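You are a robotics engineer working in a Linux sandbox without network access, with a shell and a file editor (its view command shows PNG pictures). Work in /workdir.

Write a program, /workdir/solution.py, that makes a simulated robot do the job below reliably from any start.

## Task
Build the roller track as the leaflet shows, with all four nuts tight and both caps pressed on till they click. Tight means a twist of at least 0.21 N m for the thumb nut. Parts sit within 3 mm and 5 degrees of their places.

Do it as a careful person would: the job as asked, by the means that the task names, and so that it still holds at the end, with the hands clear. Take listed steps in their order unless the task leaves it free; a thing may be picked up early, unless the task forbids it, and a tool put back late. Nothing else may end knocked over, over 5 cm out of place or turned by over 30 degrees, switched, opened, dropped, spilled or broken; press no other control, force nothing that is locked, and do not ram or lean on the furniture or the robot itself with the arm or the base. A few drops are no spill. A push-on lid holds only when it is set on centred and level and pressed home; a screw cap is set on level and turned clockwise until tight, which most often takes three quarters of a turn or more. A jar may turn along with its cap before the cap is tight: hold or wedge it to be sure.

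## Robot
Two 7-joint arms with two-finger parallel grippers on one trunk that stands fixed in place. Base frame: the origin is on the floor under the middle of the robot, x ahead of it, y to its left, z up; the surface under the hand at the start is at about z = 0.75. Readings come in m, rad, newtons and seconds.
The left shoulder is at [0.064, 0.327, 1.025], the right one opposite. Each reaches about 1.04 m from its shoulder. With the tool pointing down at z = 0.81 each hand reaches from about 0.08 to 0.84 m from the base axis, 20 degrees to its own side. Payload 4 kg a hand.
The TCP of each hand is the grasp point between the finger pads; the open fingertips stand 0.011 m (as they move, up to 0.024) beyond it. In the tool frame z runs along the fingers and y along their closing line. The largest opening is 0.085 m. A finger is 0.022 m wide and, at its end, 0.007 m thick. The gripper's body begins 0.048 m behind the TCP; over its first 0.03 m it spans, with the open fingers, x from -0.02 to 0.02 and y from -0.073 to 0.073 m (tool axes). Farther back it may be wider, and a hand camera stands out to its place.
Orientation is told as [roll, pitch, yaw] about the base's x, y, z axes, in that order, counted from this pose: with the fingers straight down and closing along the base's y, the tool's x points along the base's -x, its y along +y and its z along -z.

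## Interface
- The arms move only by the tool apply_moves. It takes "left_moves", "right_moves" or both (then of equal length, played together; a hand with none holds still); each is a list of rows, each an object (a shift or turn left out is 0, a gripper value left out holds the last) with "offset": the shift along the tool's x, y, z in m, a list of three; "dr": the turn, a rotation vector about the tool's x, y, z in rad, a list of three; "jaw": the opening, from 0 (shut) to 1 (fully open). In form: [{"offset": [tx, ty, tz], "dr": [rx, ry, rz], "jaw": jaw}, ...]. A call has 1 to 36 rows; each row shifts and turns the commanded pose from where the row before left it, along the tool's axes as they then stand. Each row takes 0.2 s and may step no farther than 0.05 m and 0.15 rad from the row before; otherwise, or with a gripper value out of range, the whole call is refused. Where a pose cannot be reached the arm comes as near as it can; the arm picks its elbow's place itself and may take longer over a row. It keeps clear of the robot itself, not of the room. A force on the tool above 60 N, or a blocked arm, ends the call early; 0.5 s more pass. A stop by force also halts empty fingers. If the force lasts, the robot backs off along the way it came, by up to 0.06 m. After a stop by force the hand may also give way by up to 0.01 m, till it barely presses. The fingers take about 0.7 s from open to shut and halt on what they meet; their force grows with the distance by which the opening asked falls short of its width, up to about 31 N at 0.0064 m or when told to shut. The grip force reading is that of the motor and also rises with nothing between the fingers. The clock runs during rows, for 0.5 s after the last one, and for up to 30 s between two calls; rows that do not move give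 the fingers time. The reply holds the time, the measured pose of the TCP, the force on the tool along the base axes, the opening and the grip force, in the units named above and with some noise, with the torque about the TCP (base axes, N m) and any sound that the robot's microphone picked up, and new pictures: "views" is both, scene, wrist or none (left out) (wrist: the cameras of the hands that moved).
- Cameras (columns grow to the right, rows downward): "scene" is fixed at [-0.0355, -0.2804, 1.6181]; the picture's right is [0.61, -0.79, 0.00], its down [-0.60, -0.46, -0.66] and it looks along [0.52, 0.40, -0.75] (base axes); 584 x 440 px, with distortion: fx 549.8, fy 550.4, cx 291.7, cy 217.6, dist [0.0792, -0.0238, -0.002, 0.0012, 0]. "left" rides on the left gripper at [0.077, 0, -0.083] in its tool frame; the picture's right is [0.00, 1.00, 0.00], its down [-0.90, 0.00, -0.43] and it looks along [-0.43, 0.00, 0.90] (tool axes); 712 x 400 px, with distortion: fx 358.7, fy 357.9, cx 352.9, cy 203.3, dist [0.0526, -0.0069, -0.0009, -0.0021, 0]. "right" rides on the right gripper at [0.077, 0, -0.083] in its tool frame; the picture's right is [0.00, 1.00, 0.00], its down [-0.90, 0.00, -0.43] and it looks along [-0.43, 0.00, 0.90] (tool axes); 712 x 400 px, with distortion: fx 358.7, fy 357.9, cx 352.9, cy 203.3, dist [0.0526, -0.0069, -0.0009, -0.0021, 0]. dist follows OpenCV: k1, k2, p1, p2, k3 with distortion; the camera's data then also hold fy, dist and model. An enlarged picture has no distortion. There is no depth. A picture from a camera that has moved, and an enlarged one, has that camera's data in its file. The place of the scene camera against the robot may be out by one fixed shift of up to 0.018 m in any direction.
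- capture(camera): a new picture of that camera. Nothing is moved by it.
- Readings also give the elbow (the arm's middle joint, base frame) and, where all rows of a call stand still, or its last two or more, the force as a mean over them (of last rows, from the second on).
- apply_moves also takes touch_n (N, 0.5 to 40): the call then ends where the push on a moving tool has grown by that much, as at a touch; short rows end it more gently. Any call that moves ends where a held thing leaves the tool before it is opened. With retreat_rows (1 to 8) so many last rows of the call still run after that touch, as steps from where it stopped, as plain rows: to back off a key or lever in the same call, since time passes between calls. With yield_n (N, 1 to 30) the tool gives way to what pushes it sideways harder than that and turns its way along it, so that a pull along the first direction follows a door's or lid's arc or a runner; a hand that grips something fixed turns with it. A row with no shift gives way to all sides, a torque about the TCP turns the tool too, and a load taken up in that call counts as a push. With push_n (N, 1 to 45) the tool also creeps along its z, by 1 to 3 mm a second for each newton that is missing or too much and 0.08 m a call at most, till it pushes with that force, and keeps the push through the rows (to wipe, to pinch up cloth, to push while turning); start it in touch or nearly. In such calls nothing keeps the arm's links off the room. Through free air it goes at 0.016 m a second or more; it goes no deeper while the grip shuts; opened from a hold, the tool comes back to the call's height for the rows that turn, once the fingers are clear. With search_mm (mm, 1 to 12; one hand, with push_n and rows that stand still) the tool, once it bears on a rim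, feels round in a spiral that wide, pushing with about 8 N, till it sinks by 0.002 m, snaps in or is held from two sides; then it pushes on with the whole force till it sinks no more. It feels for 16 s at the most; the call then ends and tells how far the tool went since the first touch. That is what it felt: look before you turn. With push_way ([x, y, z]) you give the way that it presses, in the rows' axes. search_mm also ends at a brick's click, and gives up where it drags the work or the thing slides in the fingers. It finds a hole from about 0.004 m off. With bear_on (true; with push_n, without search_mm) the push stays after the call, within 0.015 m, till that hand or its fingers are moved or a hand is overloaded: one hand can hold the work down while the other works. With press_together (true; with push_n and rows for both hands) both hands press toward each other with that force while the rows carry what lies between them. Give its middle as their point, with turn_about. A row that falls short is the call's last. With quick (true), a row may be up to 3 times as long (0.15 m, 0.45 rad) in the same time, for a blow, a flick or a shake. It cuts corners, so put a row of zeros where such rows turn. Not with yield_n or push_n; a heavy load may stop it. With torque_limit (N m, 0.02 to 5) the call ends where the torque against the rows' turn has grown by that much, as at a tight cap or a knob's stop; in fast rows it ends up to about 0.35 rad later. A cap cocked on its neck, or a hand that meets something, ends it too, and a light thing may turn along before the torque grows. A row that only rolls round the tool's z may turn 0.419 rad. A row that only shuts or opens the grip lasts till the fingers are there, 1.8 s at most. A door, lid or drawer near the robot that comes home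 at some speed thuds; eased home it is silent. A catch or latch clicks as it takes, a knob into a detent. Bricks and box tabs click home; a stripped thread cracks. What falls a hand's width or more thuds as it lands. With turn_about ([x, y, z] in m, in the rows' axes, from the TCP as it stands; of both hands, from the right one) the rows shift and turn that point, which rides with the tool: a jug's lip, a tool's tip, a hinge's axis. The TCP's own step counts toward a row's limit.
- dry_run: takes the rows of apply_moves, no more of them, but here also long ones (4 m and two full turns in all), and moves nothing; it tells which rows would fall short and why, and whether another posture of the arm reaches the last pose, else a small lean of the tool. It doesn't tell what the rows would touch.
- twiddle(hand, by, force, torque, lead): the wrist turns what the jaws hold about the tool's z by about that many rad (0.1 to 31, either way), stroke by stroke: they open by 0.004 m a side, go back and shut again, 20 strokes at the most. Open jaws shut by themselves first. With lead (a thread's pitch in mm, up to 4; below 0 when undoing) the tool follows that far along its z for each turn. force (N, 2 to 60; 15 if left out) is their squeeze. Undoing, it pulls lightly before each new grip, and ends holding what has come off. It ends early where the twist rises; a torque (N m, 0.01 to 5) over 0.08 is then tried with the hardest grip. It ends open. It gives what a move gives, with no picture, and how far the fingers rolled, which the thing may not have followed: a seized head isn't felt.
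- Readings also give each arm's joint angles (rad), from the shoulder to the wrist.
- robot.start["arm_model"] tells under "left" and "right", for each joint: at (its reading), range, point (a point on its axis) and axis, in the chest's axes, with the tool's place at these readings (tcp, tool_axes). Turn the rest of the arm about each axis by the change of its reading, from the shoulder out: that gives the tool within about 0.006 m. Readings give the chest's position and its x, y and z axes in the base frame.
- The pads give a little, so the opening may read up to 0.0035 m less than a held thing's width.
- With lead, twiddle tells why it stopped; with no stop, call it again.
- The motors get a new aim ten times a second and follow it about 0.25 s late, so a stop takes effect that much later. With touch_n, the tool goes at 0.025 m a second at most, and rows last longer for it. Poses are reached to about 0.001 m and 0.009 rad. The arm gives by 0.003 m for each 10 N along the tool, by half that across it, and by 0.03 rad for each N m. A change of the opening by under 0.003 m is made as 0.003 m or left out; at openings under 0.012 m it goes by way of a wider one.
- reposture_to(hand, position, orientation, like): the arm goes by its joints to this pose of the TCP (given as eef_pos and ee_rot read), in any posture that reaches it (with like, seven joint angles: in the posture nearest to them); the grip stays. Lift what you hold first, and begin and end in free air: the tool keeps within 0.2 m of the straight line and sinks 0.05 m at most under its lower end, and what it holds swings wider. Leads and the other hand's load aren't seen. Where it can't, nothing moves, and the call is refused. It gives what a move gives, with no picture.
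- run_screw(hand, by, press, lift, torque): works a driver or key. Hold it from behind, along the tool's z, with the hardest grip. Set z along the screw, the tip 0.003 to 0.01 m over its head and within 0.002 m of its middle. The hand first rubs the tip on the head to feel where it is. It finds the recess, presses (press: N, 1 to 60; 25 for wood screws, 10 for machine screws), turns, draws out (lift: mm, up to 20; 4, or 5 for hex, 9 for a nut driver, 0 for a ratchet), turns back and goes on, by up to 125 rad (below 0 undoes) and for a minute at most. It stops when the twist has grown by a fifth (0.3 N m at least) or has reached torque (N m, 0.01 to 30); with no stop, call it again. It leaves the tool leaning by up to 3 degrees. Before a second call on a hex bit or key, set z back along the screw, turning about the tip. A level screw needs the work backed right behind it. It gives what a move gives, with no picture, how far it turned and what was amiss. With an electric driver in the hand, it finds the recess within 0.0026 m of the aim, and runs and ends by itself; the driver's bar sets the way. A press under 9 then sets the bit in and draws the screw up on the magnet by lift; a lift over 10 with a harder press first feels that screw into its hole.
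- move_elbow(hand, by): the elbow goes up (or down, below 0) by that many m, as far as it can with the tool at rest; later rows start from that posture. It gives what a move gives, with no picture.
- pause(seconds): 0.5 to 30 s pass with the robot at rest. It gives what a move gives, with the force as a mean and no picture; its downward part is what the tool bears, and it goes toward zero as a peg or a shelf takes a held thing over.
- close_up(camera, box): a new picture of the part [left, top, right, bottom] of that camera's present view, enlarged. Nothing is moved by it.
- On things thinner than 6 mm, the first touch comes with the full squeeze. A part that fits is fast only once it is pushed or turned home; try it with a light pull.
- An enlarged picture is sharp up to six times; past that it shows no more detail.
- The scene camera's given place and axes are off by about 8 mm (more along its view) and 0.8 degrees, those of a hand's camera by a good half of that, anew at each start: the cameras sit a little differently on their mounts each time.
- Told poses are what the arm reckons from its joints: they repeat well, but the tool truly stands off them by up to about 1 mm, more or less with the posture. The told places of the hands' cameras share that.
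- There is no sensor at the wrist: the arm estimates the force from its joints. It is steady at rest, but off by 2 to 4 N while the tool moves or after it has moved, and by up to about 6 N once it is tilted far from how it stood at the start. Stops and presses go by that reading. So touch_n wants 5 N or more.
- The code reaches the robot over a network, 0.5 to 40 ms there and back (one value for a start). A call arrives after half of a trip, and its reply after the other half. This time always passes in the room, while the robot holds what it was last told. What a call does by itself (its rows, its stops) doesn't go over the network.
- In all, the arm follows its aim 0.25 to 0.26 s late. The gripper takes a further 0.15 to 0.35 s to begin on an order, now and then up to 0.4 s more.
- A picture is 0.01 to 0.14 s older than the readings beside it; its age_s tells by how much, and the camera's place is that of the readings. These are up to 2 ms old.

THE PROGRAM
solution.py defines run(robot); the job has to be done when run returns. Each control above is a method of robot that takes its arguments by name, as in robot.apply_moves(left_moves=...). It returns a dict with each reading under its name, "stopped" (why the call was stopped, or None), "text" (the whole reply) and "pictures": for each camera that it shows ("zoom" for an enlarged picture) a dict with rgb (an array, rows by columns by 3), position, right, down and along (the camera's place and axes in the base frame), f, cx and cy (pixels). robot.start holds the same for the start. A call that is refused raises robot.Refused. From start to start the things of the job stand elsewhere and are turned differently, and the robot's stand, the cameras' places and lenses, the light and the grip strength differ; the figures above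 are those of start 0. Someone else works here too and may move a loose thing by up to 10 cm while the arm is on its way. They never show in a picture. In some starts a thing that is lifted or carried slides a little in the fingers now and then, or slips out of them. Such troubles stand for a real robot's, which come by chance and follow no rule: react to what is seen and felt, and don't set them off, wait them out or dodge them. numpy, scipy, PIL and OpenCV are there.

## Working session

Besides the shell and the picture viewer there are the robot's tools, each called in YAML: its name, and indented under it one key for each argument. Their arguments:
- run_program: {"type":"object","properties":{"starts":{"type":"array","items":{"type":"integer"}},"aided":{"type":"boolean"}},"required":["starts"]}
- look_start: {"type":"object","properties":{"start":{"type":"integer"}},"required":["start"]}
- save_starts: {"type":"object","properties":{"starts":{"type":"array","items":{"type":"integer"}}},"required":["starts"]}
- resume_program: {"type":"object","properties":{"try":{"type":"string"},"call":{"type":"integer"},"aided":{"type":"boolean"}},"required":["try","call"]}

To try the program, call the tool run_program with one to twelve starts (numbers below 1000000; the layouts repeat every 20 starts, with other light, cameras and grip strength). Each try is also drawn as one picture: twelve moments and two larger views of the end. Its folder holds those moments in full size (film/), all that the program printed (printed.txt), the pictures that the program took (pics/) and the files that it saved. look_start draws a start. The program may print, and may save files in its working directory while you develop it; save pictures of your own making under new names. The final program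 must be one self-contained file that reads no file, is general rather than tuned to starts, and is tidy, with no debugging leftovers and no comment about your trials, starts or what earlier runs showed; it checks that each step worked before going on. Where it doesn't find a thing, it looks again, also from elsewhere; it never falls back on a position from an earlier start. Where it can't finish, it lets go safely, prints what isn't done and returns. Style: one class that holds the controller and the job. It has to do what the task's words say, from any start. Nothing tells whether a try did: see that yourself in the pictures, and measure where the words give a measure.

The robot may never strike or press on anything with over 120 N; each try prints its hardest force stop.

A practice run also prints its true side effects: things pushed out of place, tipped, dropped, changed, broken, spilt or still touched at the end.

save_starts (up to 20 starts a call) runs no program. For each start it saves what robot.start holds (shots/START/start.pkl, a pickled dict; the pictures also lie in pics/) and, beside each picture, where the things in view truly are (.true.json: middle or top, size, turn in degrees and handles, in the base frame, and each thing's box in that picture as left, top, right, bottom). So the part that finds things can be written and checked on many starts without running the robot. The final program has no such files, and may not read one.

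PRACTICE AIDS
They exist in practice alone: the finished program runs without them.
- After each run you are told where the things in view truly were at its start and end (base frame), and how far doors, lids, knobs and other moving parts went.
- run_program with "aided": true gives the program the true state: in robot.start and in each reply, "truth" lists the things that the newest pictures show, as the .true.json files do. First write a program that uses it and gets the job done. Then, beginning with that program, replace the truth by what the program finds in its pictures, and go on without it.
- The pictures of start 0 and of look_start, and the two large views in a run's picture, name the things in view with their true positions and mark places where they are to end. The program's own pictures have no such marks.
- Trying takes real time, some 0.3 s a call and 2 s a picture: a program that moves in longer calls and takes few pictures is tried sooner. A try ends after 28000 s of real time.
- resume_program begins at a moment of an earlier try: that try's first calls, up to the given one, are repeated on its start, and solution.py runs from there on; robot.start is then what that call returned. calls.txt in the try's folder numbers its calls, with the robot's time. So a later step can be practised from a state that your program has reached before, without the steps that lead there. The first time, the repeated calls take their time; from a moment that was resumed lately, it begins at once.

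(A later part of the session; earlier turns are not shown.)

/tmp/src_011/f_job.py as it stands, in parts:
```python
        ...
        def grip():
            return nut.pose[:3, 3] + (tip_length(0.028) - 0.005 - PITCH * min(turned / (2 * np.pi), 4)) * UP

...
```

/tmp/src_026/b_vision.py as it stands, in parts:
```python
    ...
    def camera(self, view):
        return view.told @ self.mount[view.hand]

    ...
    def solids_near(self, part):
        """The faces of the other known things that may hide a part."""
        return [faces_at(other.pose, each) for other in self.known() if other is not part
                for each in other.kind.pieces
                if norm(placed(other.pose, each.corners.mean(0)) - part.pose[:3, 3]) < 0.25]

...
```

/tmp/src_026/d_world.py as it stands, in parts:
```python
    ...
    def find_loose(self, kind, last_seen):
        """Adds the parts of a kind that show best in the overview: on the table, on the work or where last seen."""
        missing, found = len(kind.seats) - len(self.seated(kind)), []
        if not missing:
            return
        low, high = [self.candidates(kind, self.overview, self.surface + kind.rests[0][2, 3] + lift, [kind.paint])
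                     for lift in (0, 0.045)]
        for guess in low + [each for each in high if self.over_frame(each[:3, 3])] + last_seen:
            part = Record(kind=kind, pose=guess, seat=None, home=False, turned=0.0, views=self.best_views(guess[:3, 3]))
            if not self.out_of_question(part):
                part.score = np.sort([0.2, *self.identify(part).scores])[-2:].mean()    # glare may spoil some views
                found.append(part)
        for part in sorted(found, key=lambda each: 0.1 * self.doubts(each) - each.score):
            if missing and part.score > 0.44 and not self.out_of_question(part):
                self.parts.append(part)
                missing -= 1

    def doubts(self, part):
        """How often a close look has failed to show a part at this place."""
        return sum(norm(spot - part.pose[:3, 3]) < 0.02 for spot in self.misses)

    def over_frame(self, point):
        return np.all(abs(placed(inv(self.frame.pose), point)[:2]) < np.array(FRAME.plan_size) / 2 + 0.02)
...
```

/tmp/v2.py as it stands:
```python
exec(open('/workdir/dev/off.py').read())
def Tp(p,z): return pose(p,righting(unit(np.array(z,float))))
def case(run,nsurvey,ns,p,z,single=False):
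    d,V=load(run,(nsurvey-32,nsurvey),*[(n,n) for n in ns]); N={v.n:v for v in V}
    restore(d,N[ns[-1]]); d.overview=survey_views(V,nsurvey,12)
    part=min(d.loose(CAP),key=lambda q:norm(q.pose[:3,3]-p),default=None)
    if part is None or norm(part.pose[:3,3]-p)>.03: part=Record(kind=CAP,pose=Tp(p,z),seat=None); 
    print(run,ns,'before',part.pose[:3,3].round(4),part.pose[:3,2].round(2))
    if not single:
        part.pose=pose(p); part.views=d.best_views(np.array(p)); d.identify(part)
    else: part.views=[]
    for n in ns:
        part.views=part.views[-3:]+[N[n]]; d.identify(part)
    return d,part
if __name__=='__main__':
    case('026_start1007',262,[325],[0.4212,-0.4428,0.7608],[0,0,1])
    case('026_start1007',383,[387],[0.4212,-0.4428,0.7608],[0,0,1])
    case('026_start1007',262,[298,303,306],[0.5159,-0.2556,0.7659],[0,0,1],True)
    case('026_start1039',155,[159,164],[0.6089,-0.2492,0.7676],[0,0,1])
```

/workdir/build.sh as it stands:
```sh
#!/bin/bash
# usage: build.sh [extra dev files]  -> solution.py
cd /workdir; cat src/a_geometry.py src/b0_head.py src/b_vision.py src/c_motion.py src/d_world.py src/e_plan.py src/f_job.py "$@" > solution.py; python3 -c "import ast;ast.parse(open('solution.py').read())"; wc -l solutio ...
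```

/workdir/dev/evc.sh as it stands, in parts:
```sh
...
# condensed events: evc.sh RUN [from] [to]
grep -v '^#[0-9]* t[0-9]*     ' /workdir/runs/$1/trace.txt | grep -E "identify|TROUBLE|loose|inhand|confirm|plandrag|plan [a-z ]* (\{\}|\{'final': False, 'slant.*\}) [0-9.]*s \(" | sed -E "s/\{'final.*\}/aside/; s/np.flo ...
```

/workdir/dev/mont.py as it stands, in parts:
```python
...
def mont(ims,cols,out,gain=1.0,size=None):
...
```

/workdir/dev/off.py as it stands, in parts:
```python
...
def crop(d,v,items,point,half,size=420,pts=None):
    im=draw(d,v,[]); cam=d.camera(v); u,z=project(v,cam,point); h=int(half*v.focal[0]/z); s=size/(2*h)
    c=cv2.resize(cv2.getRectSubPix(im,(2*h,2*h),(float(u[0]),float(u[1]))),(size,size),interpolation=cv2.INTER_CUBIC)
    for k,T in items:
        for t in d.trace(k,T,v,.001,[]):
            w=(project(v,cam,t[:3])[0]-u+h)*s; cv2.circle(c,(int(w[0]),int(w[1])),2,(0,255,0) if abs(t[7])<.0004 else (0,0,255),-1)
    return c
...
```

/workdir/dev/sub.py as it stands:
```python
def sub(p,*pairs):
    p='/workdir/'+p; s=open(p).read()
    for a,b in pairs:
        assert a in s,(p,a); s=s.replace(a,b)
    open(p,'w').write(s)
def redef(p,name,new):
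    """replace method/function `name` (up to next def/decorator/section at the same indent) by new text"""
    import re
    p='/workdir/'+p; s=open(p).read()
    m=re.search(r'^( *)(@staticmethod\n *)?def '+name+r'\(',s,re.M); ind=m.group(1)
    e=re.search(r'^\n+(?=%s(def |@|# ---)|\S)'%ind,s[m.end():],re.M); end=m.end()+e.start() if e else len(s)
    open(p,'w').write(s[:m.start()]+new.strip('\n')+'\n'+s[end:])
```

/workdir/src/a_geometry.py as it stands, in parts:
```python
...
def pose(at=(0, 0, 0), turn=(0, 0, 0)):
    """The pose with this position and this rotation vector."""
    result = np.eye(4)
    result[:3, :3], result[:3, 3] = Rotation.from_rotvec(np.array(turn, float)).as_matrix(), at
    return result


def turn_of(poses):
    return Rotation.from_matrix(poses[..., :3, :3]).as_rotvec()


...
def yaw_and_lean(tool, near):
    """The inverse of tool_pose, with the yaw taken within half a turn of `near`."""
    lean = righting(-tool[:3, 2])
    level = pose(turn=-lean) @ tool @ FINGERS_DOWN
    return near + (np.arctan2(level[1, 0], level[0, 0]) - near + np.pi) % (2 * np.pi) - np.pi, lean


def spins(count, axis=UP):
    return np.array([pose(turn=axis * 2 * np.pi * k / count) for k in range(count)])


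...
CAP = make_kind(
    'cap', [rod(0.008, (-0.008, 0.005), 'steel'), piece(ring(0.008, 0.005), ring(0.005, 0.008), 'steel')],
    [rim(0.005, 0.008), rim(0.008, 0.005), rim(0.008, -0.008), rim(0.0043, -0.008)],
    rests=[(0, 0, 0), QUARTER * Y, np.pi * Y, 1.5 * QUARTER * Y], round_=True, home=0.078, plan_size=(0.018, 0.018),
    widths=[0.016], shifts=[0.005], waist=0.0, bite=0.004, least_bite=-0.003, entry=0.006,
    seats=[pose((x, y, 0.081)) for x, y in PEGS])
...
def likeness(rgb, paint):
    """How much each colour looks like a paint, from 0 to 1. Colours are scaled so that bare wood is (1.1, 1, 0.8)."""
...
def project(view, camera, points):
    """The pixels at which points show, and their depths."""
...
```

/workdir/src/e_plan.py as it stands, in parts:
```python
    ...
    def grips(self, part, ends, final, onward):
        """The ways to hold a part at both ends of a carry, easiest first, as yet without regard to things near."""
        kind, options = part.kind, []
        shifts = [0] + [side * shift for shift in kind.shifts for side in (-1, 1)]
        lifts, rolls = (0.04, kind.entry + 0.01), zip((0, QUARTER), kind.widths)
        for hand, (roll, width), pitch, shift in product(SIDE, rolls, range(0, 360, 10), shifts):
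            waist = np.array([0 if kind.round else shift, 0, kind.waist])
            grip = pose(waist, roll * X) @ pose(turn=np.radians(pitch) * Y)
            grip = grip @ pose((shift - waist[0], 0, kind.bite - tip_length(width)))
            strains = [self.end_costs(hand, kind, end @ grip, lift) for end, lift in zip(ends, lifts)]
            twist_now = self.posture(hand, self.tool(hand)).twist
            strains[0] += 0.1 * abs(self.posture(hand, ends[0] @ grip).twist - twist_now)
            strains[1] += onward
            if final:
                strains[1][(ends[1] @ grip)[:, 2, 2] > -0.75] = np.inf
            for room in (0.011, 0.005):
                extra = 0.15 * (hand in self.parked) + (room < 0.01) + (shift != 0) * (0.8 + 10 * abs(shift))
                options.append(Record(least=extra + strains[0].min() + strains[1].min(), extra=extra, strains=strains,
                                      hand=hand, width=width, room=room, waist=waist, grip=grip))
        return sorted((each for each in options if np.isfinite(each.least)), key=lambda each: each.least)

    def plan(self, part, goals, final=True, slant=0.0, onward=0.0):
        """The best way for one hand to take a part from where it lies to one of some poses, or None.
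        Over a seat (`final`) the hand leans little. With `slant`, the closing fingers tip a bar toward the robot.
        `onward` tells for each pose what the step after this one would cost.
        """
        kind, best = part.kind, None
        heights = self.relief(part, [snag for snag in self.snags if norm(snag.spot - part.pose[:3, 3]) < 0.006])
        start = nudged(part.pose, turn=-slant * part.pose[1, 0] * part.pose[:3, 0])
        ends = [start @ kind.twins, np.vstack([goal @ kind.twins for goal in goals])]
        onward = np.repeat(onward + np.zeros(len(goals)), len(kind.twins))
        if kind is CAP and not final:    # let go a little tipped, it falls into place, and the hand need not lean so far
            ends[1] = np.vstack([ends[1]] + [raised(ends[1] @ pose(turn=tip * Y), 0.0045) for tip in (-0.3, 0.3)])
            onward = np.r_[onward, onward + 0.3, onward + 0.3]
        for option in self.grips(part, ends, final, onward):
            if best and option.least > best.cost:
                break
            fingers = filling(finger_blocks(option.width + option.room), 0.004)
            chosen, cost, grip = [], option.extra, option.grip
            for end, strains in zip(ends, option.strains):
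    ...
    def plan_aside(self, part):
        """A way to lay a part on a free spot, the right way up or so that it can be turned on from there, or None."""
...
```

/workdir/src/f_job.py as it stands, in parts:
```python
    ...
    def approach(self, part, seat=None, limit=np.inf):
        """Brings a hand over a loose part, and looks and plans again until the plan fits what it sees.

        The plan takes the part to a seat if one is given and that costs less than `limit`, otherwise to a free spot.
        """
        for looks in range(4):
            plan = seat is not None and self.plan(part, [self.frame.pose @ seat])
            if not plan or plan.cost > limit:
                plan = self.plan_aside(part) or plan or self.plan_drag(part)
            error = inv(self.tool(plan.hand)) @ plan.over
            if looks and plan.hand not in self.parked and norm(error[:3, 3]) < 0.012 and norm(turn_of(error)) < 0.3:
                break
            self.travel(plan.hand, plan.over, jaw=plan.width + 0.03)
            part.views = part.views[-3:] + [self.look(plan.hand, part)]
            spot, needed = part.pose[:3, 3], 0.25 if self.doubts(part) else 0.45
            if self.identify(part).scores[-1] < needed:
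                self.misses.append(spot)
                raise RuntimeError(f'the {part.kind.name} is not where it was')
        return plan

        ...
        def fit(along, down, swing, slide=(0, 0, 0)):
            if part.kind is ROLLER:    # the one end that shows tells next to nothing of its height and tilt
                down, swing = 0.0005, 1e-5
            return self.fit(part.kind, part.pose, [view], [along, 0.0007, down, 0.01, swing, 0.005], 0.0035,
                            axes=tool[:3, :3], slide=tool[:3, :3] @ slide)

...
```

```bash
cd /workdir && python3 - <<'EOF'
exec(open('/workdir/dev/sub.py').read())
sub('src/e_plan.py',("    # let go a little tipped, it falls into place, and the hand need not lean so far","    # let go a little tipped, it falls into place, so the hand can lean less"))
EOF
cat > /tmp/v3.py <<'EOF'
__name__='x'; exec(open('/tmp/v2.py').read())
for a in [('026_start1000',211,[214],[0.6563,0.087,0.7562],[0,0,1]),('026_start1000',245,[248],[0.6563,0.087,0.7562],[0,0,1]),('026_start1007',262,[325],[0.4212,-0.4428,0.7608],[0,0,1]),('026_start1039',155,[159,164],[0.6089,-0.2492,0.7676],[0,0,1]),('026_start1039',61,[85],[0.5948,-0.3511,0.7578],[0,0,1]),('026_start1007',262,[266],[0.6604,-0.4086,0.7584],[0,0,1])]:
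    d,part=case(*a); d.back_edge=d.frame.pose[0,3]+.11
    if not any(part is q for q in d.parts): d.parts.append(part)
    d.plan(part,[d.frame.pose@CAP.seats[0]])
    p=d.p; d.p=lambda *a:None; t=time.time(); r=d.plan_aside(part); d.p=p
    print('ASIDE %.0fs'%(time.time()-t), r and (r.hand, round(float(r.cost), 2), 'pick', np.round(np.degrees(np.hstack(yaw_and_lean(r.tool, 0))[:3])), 'place', np.round(np.degrees(np.hstack(yaw_and_lean(r.goal @ inv(r.grip), 0))[:3])), 'grip', np.round(r.grip[:3, 3] * 1e3, 1), r.goal[:3,2].round(2), r.goal[:3,3].round(3), round(r.spare,4)))
EOF
python3 /tmp/v3.py | sed -E "s/np.float64//g; s/array//g; s/ x\[.*//; s/  */ /g"
```

```text
026_start1000 [214] before [0.6558 0.0876 0.7556] [0. 0. 1.]
#0 t426 identify sup 0.68 [0.5 0.49 0.61 0.43] cap [0.6559 0.0876 0.7557] z[-0. 0. 1.]
#0 t426 identify sup 0.57 [ 0.45 0.63 0.47 -0.12] cap [0.6565 0.0869 0.7558] z[0. 0. 1.]
#0 t426 plan cap {} 0.2s ('left', 0.83, 'pick', ([45., 0., -0.]), 'place', ([135., 0., 0.]), 'grip', ([ 0., -0., 20.]), 0.011)
ASIDE 1s ('left', 0.83, 'pick', ([45., 0., -0.]), 'place', ([135., 0., 0.]), 'grip', ([ 0., -0., 20.]), ([0., 0., 1.]), ([ 0.521, -0.12 , 0.766]), (0.007))
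026_start1000 [248] before [0.6565 0.0875 0.7553] [-0. 0. 1.]
#0 t490 identify sup 0.66 [0.43 0.42 0.6 0.3 ] cap [0.6565 0.0875 0.7553] z[0. 0. 1.]
#0 t490 identify sup 0.63 [0.42 0.63 0.3 0.15] cap [0.6565 0.087 0.7556] z[-0. -0. 1.]
#0 t490 plan cap {} 0.2s ('left', 0.84, 'pick', ([53., 0., -0.]), 'place', ([135., 0., 0.]), 'grip', ([ 0., -0., 20.]), 0.011)
ASIDE 1s ('left', 0.84, 'pick', ([53., 0., -0.]), 'place', ([135., 0., 0.]), 'grip', ([ 0., 0., 20.]), ([0., 0., 1.]), ([ 0.521, -0.12 , 0.766]), (0.007))
026_start1007 [325] before [ 0.4211 -0.442 0.7619] [ 0.54 -0.03 0.84]
#0 t717 identify sup 0.86 [0.8 0.84 0.81 0.71] cap [ 0.4195 -0.4409 0.7614] z[-0.68 0.19 -0.71]
#0 t717 identify sup 0.84 [0.83 0.74 0.66 0.64] cap [ 0.4195 -0.4421 0.7592] z[-0.68 0.19 -0.71]
#0 t717 plan cap {} 0.1s None
ASIDE 6s ('right', 5.53, 'pick', ([164., 1., 5.]), 'place', ([ 60., 28., -16.]), 'grip', ([ 0.5, -0. , 25.9]), ([ 0.48, 0.83, -0.3 ]), ([ 0.515, -0.255, 0.771]), (0.0011))
026_start1039 [159, 164] before [ 0.6089 -0.2492 0.7676] [-1. -0.01 0. ]
#0 t376 identify sup 0.69 [0.63 0.66 0.55 0.68] cap [ 0.61 -0.2479 0.7672] z[-0. 0. 1.]
#0 t376 identify sup 0.77 [0.62 0.6 0.69 0.88] cap [ 0.6089 -0.2492 0.7676] z[-1. -0.01 0. ]
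#0 t376 identify sup 0.68 [0.55 0.68 0.66 0.55] cap [ 0.6083 -0.2485 0.7661] z[-1. 0.07 -0. ]
#0 t376 plan cap {} 0.2s ('left', 4.69, 'pick', ([176., -4., -50.]), 'place', ([ 45., 28., -28.]), 'grip', ([-4.6, 0. , 23.8]), 0.011)
ASIDE 0s ('left', 3.29, 'pick', ([ -4., -2., -30.]), 'place', ([165., -11., -41.]), 'grip', ([ 1.9, -0. , 23.3]), ([ 0.29, -0.08, 0.96]), ([ 0.641, -0.24 , 0.771]), (0.0036))
026_start1039 [85] before [ 0.5947 -0.3517 0.759 ] [ 0. -0. -1.]Traceback (most recent call last):
  File "/tmp/v3.py", line 3, in <module>
    d,part=case(*a); d.back_edge=d.frame.pose[0,3]+.11
           ~~~~^^^^
  File "<string>", line 10, in case
  File "<string>", line 1419, in identify
  File "<string>", line 825, in identify
  File "<string>", line 819, in fit
  File "<string>", line 1410, in fit
  File "<string>", line 427, in fit
    return _nx.concatenate(arrs, 0, dtype=dtype, casting=casting)
           ~~~~~~~~~~~~~~~^^^^^^^^^^^^^^^^^^^^^^^^^^^^^^^^^^^^^^^
ValueError: need at least one array to concatenate
```

```bash
cd /workdir && cat > /tmp/v4.py <<'EOF'
__name__='x'; exec(open('/tmp/v2.py').read())
ims=[]
for a in [('026_start1000',211,[214],[0.6563,0.087,0.7562],[0,0,1])]:
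    d,part=case(*a)
    there=pose(part.pose[:3,3]); scr=d.solids_near(part)
    for rest in CAP.rests:
        for g in there@spins(8)@pose(turn=turn_of(rest)):
            f=d.fit(CAP,g,part.views,[.01,.01,.01,1e-5,1e-5,.2],.004,scr)
            print(g[:3,2].round(2),'%.2f %.0f'%(f.support,f.evidence),f.scores.round(2),f.pose[:3,3].round(4),f.pose[:3,2].round(2))
            if abs(rest[2,2])>.99: break
    for v in part.views: ims.append(crop(d,v,[(CAP,part.pose)],part.pose[:3,3],.03,330))
mont(ims,4,'/tmp/a.png')
EOF
python3 /tmp/v4.py | sed -E "s/ x\[.*//"
```

```text
026_start1000 [214] before [0.6558 0.0876 0.7556] [0. 0. 1.]
#0 t426 identify sup 0.68 [0.5  0.49 0.61 0.43] cap [0.6559 0.0876 0.7557] z[-0.  0.  1.]
#0 t426 identify sup 0.57 [ 0.45  0.63  0.47 -0.12] cap [0.6565 0.0869 0.7558] z[0. 0. 1.]
[0. 0. 1.] 0.57 23 [ 0.45  0.63  0.47 -0.14] [0.6565 0.0869 0.7559] [-0. -0.  1.]
[1. 0. 0.] 0.50 2 [0.33 0.72 0.26 0.09] [0.6553 0.087  0.7582] [1.   0.09 0.  ]
[0.71 0.71 0.  ] 0.30 -43 [ 0.    0.39  0.16 -0.06] [0.6563 0.0867 0.7626] [0.81 0.59 0.  ]
[0. 1. 0.] 0.40 -18 [-0.02  0.41  0.28 -0.31] [0.6551 0.0886 0.7681] [0.02 1.   0.  ]
[-0.71  0.71  0.  ] 0.34 -25 [ 0.02  0.47 -0.08 -0.44] [0.655  0.0894 0.768 ] [-0.56  0.83  0.  ]
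[-1.  0.  0.] 0.43 -14 [0.37 0.43 0.28 0.06] [0.6561 0.0878 0.76  ] [-0.99 -0.16 -0.  ]
[-0.71 -0.71  0.  ] 0.32 -36 [ 0.04  0.29  0.25 -0.05] [0.6571 0.0853 0.765 ] [-0.83 -0.56  0.  ]
[-0. -1.  0.] 0.48 -3 [ 0.18  0.43  0.37 -0.15] [0.6548 0.0877 0.7662] [ 0.13 -0.99  0.  ]
[ 0.71 -0.71  0.  ] 0.43 -12 [ 0.38  0.42  0.21 -0.28] [0.6566 0.0887 0.7586] [ 0.33 -0.94 -0.  ]
[ 0.  0. -1.] 0.37 -39 [ 0.3   0.41  0.18 -0.  ] [0.6563 0.0881 0.7597] [ 0. -0. -1.]
[ 0.71  0.   -0.71] 0.34 -50 [ 0.15  0.27  0.26 -0.  ] [0.6583 0.0881 0.7601] [ 0.6   0.38 -0.71]
[ 0.5   0.5  -0.71] 0.35 -47 [0.14 0.28 0.28 0.03] [0.6566 0.0882 0.7629] [ 0.53  0.47 -0.71]
[ 0.    0.71 -0.71] 0.37 -40 [ 0.18  0.35  0.36 -0.13] [0.6571 0.09   0.758 ] [ 0.3   0.64 -0.71]
[-0.5   0.5  -0.71] 0.33 -54 [ 0.18  0.37  0.15 -0.05] [0.656  0.0903 0.7582] [-0.49  0.51 -0.71]
[-0.71  0.   -0.71] 0.25 -79 [ 0.04  0.06  0.22 -0.11] [0.6611 0.093  0.7506] [-0.7   0.07 -0.71]
[-0.5  -0.5  -0.71] 0.33 -42 [ 0.22  0.37  0.22 -0.11] [0.6596 0.0879 0.7564] [-0.56 -0.44 -0.71]
[-0.   -0.71 -0.71] 0.35 -47 [ 0.15  0.37  0.25 -0.06] [0.6565 0.0846 0.7628] [ 0.23 -0.67 -0.71]
[ 0.5  -0.5  -0.71] 0.38 -39 [ 0.25  0.43  0.2  -0.13] [0.6567 0.0881 0.7556] [ 0.52 -0.48 -0.71]
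```

View /tmp/a.png

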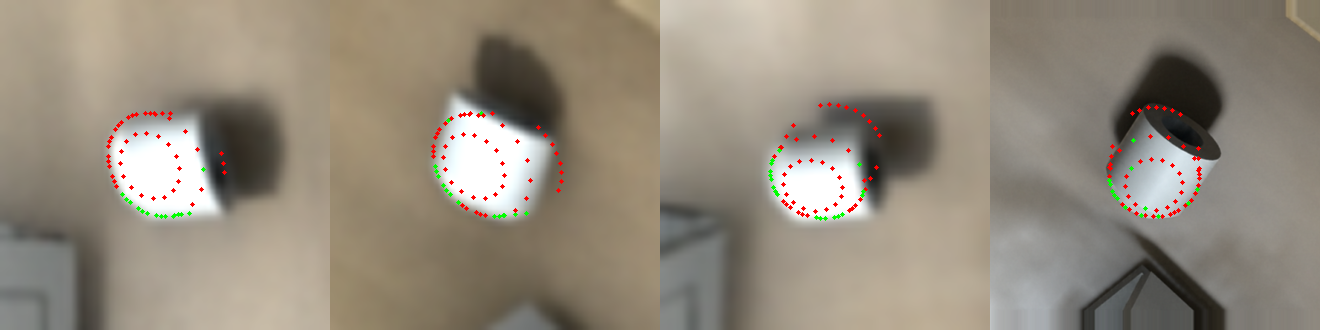

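```bash
cd /workdir && cat > /tmp/v4.py <<'EOF'
__name__='x'; exec(open('/tmp/v2.py').read())
ims=[]
for a in [('026_start1000',211,[214],[0.6563,0.087,0.7562],[0,0,1])]:
    d,part=case(*a); scr=d.solids_near(part); R=[]
    print(d.surface, d.frame.pose[:3,3])
    for rest in (CAP.rests[1],CAP.rests[3]):
      for z in (.758,.766):
        for g in pose((*part.pose[:2,3],z))@spins(16)@pose(turn=turn_of(rest)):
            f=d.fit(CAP,g,part.views,[.01,.01,.01,1e-5,1e-5,.4],.006,scr); R.append(f)
    R.sort(key=lambda f:-f.evidence)
    for f in R[:5]: print('%.2f %.0f'%(f.support,f.evidence),f.scores.round(2),f.pose[:3,3].round(4),f.pose[:3,2].round(2))
    for v in part.views: ims.append(crop(d,v,[(CAP,R[0].pose)],part.pose[:3,3],.03,330))
    for v in part.views:
        w=Record(**vars(v)); w.rgb=likeness(v.rgb*d.gain[v.hand],'steel')[...,None]*np.ones(3,np.float32)*200+20
        cam=d.camera(v); u,z=project(v,cam,part.pose[:3,3]); h=int(.03*v.focal[0]/z)
        ims.append(cv2.resize(cv2.getRectSubPix(w.rgb.astype('uint8'),(2*h,2*h),(float(u[0]),float(u[1]))),(330,330)))
mont(ims,4,'/tmp/a.png')
EOF
python3 /tmp/v4.py | sed -E "s/ x\[.*//"; grep -i -A12 "cap" runs/026_start1000/printed.txt | head -20; ls runs/026_start1000
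```

```text
026_start1000 [214] before [0.6558 0.0876 0.7556] [0. 0. 1.]
#0 t426 identify sup 0.68 [0.5  0.49 0.61 0.43] cap [0.6559 0.0876 0.7557] z[-0.  0.  1.]
#0 t426 identify sup 0.57 [ 0.45  0.63  0.47 -0.12] cap [0.6565 0.0869 0.7558] z[0. 0. 1.]
0.7579166691169265 [0.5098 0.1276 0.7579]
0.49 -0 [ 0.21  0.44  0.39 -0.2 ] [0.6546 0.0876 0.7666] [ 0.16 -0.99  0.  ]
0.49 -1 [ 0.21  0.44  0.39 -0.22] [0.6548 0.0876 0.7668] [ 0.19 -0.98 -0.  ]
0.45 -9 [ 0.18  0.4   0.36 -0.22] [0.6551 0.0876 0.7666] [ 0.17 -0.99  0.  ]
0.44 -11 [ 0.16  0.39  0.35 -0.21] [0.6552 0.0877 0.7666] [ 0.2  -0.98  0.  ]
0.41 -14 [ 0.13  0.38  0.1  -0.18] [0.6573 0.0894 0.7602] [ 0.84 -0.55  0.  ]
426 the cap is not where it was
490 the cap is not where it was
552 the cap is not where it was
618 the cap is not where it was
681 the cap is not where it was
741 the cap is not where it was
804 the cap is not where it was
866 the cap is not where it was
Not done: 6 of 6 rollers.
Not done: 2 of 2 guide rails.
Not done: 3 of 4 thumb nuts.
Not done: 1 of 1 end stops.
Not done: 2 of 2 caps.
sim 876.4 real 1141 calls 458
calls.txt
film
film.png
log.pkl
pics
printed.txt
solution.py
trace.txt
```

View /tmp/a.png

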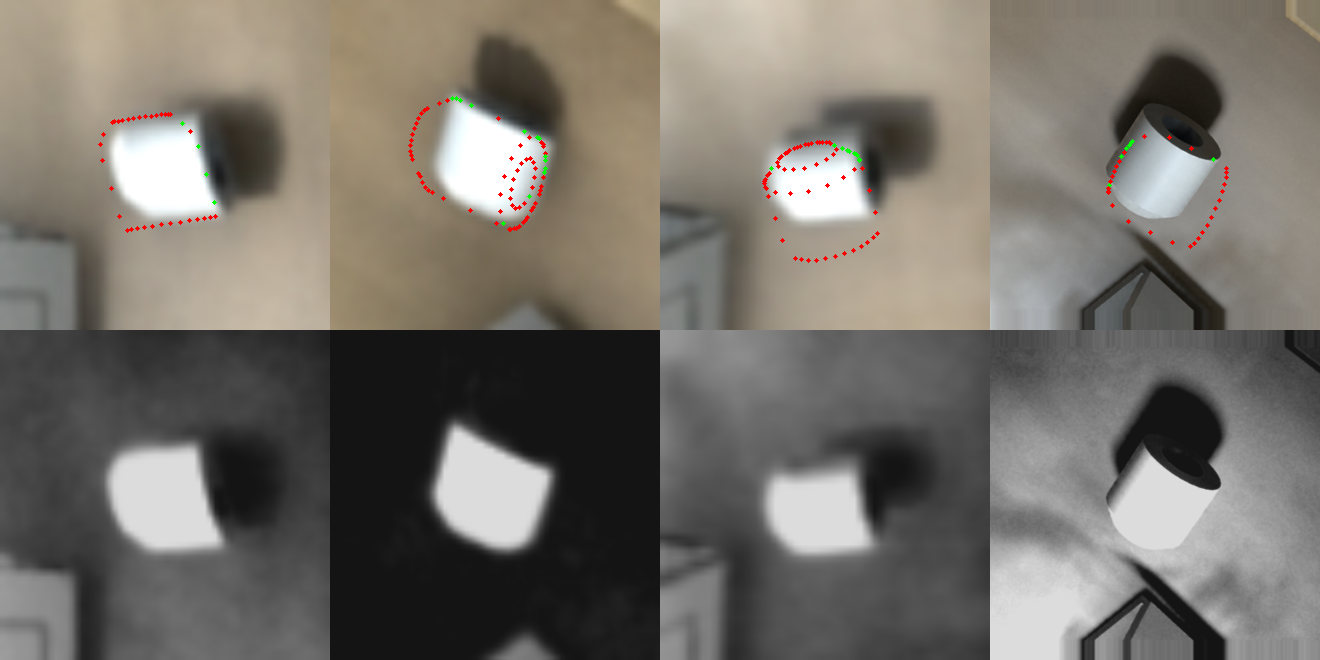

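```bash
cd /workdir && cat > /tmp/v4.py <<'EOF'
__name__='x'; exec(open('/tmp/v2.py').read())
ims=[]
d,part=case('026_start1000',211,[214],[0.6563,0.087,0.7562],[0,0,1]); scr=d.solids_near(part)
print([ (v.hand, d.camera(v)[:3,3].round(3)) for v in part.views])
for p,z in [((.655,.087,.766),(1,.1,0)),((.655,.087,.758),(1,.1,0))]:
    T=Tp(p,z)
    f=d.fit(CAP,T,part.views,[.003,.003,.001,.2,.2,.4],.003,scr)
    print('%.2f %.0f'%(f.support,f.evidence),f.scores.round(2),f.pose[:3,3].round(4),f.pose[:3,2].round(2))
    for v in part.views: ims.append(crop(d,v,[(CAP,f.pose)],np.array(p),.03,330))
mont(ims,4,'/tmp/a.png')
EOF
python3 /tmp/v4.py | sed -E "s/ x\[.*//"
```

```text
026_start1000 [214] before [0.6558 0.0876 0.7556] [0. 0. 1.]
#0 t426 identify sup 0.68 [0.5  0.49 0.61 0.43] cap [0.6559 0.0876 0.7557] z[-0.  0.  1.]
#0 t426 identify sup 0.57 [ 0.45  0.63  0.47 -0.12] cap [0.6565 0.0869 0.7558] z[0. 0. 1.]
[('left', array([0.536, 0.076, 1.133])), ('left', array([0.549, 0.217, 1.132])), ('left', array([ 0.538, -0.102,  1.131])), ('left', array([0.587, 0.04 , 0.929]))]
0.33 -25 [0.06 0.07 0.03 0.03] [0.6557 0.092  0.7663] [ 0.93 -0.08  0.35]
0.56 15 [0.47 0.72 0.28 0.1 ] [0.6553 0.0871 0.7583] [0.99 0.11 0.02]
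```

View /tmp/a.png

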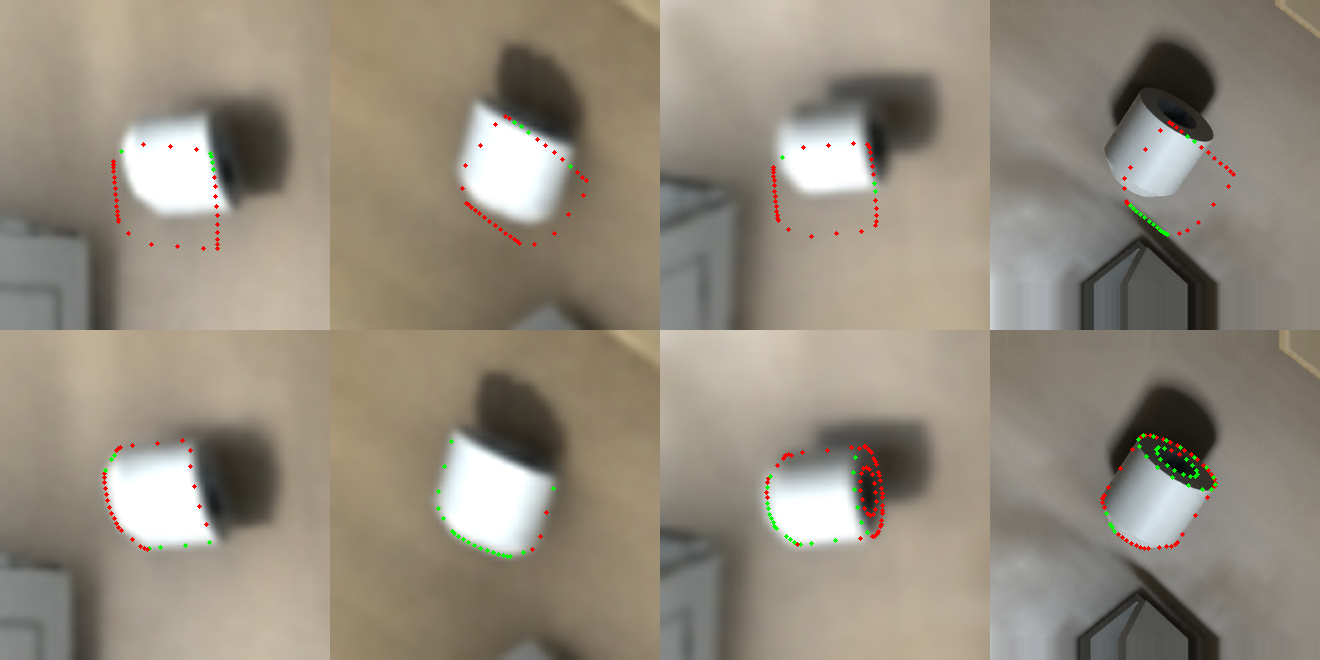

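```bash
cd /workdir && cat > /tmp/e2.py <<'EOF'
exec(open('/workdir/dev/sub.py').read())
redef('src/d_world.py','doubts','''
    def doubts(self, part):
        """The directions from which a close look has failed to show a part at this place."""
        return [side for spot, side in self.misses if norm(spot - part.pose[:3, 3]) < 0.02]
''')
sub('src/d_world.py',("0.1 * self.doubts(each)","0.1 * len(self.doubts(each))"))
sub('src/f_job.py',("self.misses.append(spot)","self.misses.append((spot, plan.over[:3, 0]))"))
sub('src/e_plan.py',("""            strains[1] += onward
""","""            strains[0] += sum(np.maximum((ends[0] @ grip)[:, :3, 0] @ side, 0) for side in self.doubts(part)[-2:])
            strains[1] += onward
"""))
EOF
python3 /tmp/e2.py; awk 'length>120' src/*.py; grep -n "doubts\|misses" src/*.py
cat > /tmp/v3.py <<'EOF'
__name__='x'; exec(open('/tmp/v2.py').read())
for a in [('026_start1000',211,[214],[0.6563,0.087,0.7562],[0,0,1]),('026_start1039',155,[85],[0.5948,-0.3511,0.7578],[0,0,1],True),('026_start1007',262,[266],[0.6604,-0.4086,0.7584],[0,0,1])]:
    d,part=case(*a); d.back_edge=d.frame.pose[0,3]+.11
    if not any(part is q for q in d.parts): d.parts.append(part)
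    r=d.plan(part,[d.frame.pose@CAP.seats[0]])
    if r:
        d.misses.append((part.pose[:3,3],r.over[:3,0])); r=d.plan(part,[d.frame.pose@CAP.seats[0]])
        d.misses.append((part.pose[:3,3],r.over[:3,0])); r=d.plan(part,[d.frame.pose@CAP.seats[0]]); d.misses=[]
    p=d.p; d.p=lambda *a:None; t=time.time(); r=d.plan_aside(part); d.p=p
    print('ASIDE %.0fs'%(time.time()-t), r and (r.hand, round(float(r.cost), 2), 'pick', np.round(np.degrees(np.hstack(yaw_and_lean(r.tool, 0))[:3])), 'place', np.round(np.degrees(np.hstack(yaw_and_lean(r.goal @ inv(r.grip), 0))[:3])), 'grip', np.round(r.grip[:3, 3] * 1e3, 1), r.goal[:3,2].round(2), r.goal[:3,3].round(3), round(r.spare,4)))
EOF
python3 /tmp/v3.py | sed -E "s/np.float64//g; s/array//g; s/ x\[.*//; s/  */ /g"
```

```text
src/b0_head.py:19:        self.overview, self.surveys, self.misses, self.snags = [], 0, [], []
src/d_world.py:161:        for part in sorted(found, key=lambda each: 0.1 * len(self.doubts(each)) - each.score):
src/d_world.py:166:    def doubts(self, part):
src/d_world.py:168:        return [side for spot, side in self.misses if norm(spot - part.pose[:3, 3]) < 0.02]
src/e_plan.py:47:            strains[0] += sum(np.maximum((ends[0] @ grip)[:, :3, 0] @ side, 0) for side in self.doubts(part)[-2:])
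src/f_job.py:18:            spot, needed = part.pose[:3, 3], 0.25 if self.doubts(part) else 0.45
src/f_job.py:20:                self.misses.append((spot, plan.over[:3, 0]))
026_start1000 [214] before [0.6558 0.0876 0.7556] [0. 0. 1.]
#0 t426 identify sup 0.68 [0.5 0.49 0.61 0.43] cap [0.6559 0.0876 0.7557] z[-0. 0. 1.]
#0 t426 identify sup 0.57 [ 0.45 0.63 0.47 -0.12] cap [0.6565 0.0869 0.7558] z[0. 0. 1.]
#0 t426 plan cap {} 0.1s ('left', 0.83, 'pick', ([45., 0., -0.]), 'place', ([135., 0., 0.]), 'grip', ([ 0., -0., 20.]), 0.011)
#0 t426 plan cap {} 0.2s ('right', 1.11, 'pick', ([-135., 7., -7.]), 'place', ([-135., 7., -7.]), 'grip', ([-0., 0., 20.]), 0.011)
#0 t426 plan cap {} 0.2s ('right', 1.39, 'pick', ([-15., -3., -10.]), 'place', ([-135., -7., 7.]), 'grip', ([-0., -0., 20.]), 0.011)
ASIDE 0s ('left', 0.83, 'pick', ([45., 0., -0.]), 'place', ([135., 0., 0.]), 'grip', ([ 0., -0., 20.]), ([0., 0., 1.]), ([ 0.521, -0.12 , 0.766]), (0.007))
026_start1039 [85] before [ 0.5947 -0.3517 0.759 ] [ 0. -0. -1.]
#0 t161 identify sup 0.94 [0.89] cap [ 0.5935 -0.3497 0.7591] z[ 0. -0. -1.]
#0 t161 plan cap {} 0.1s None
ASIDE 7s ('right', 8.37, 'pick', ([ 74., -58., 17.]), 'place', ([-120., -11., 6.]), 'grip', ([-5. , 0. , 22.9]), ([-0.48, -0.83, -0.3 ]), ([ 0.653, -0.159, 0.771]), (0.0041))
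026_start1007 [266] before [ 0.6596 -0.4065 0.7588] [-0.08 0.11 0.99]
#0 t574 identify sup 0.69 [0.66 0.62 0.63] cap [ 0.6596 -0.4066 0.7587] z[-0.08 0.11 0.99]
#0 t574 identify sup 0.82 [0.69 0.72 0.7 0.58] cap [ 0.6604 -0.4086 0.7584] z[ 0.94 0.35 -0. ]
#0 t574 plan cap {} 0.1s None
ASIDE 4s ('right', 4.68, 'pick', ([-160., -0., 0.]), 'place', ([-90., 0., -0.]), 'grip', ([ 0., 0., 20.]), ([0., 1., 0.]), ([ 0.542, -0.255, 0.766]), (0.007))
```

```bash
cd /workdir && ./build.sh dev/wrap.py dev/caps.py
```

```text
1476 solution.py
```

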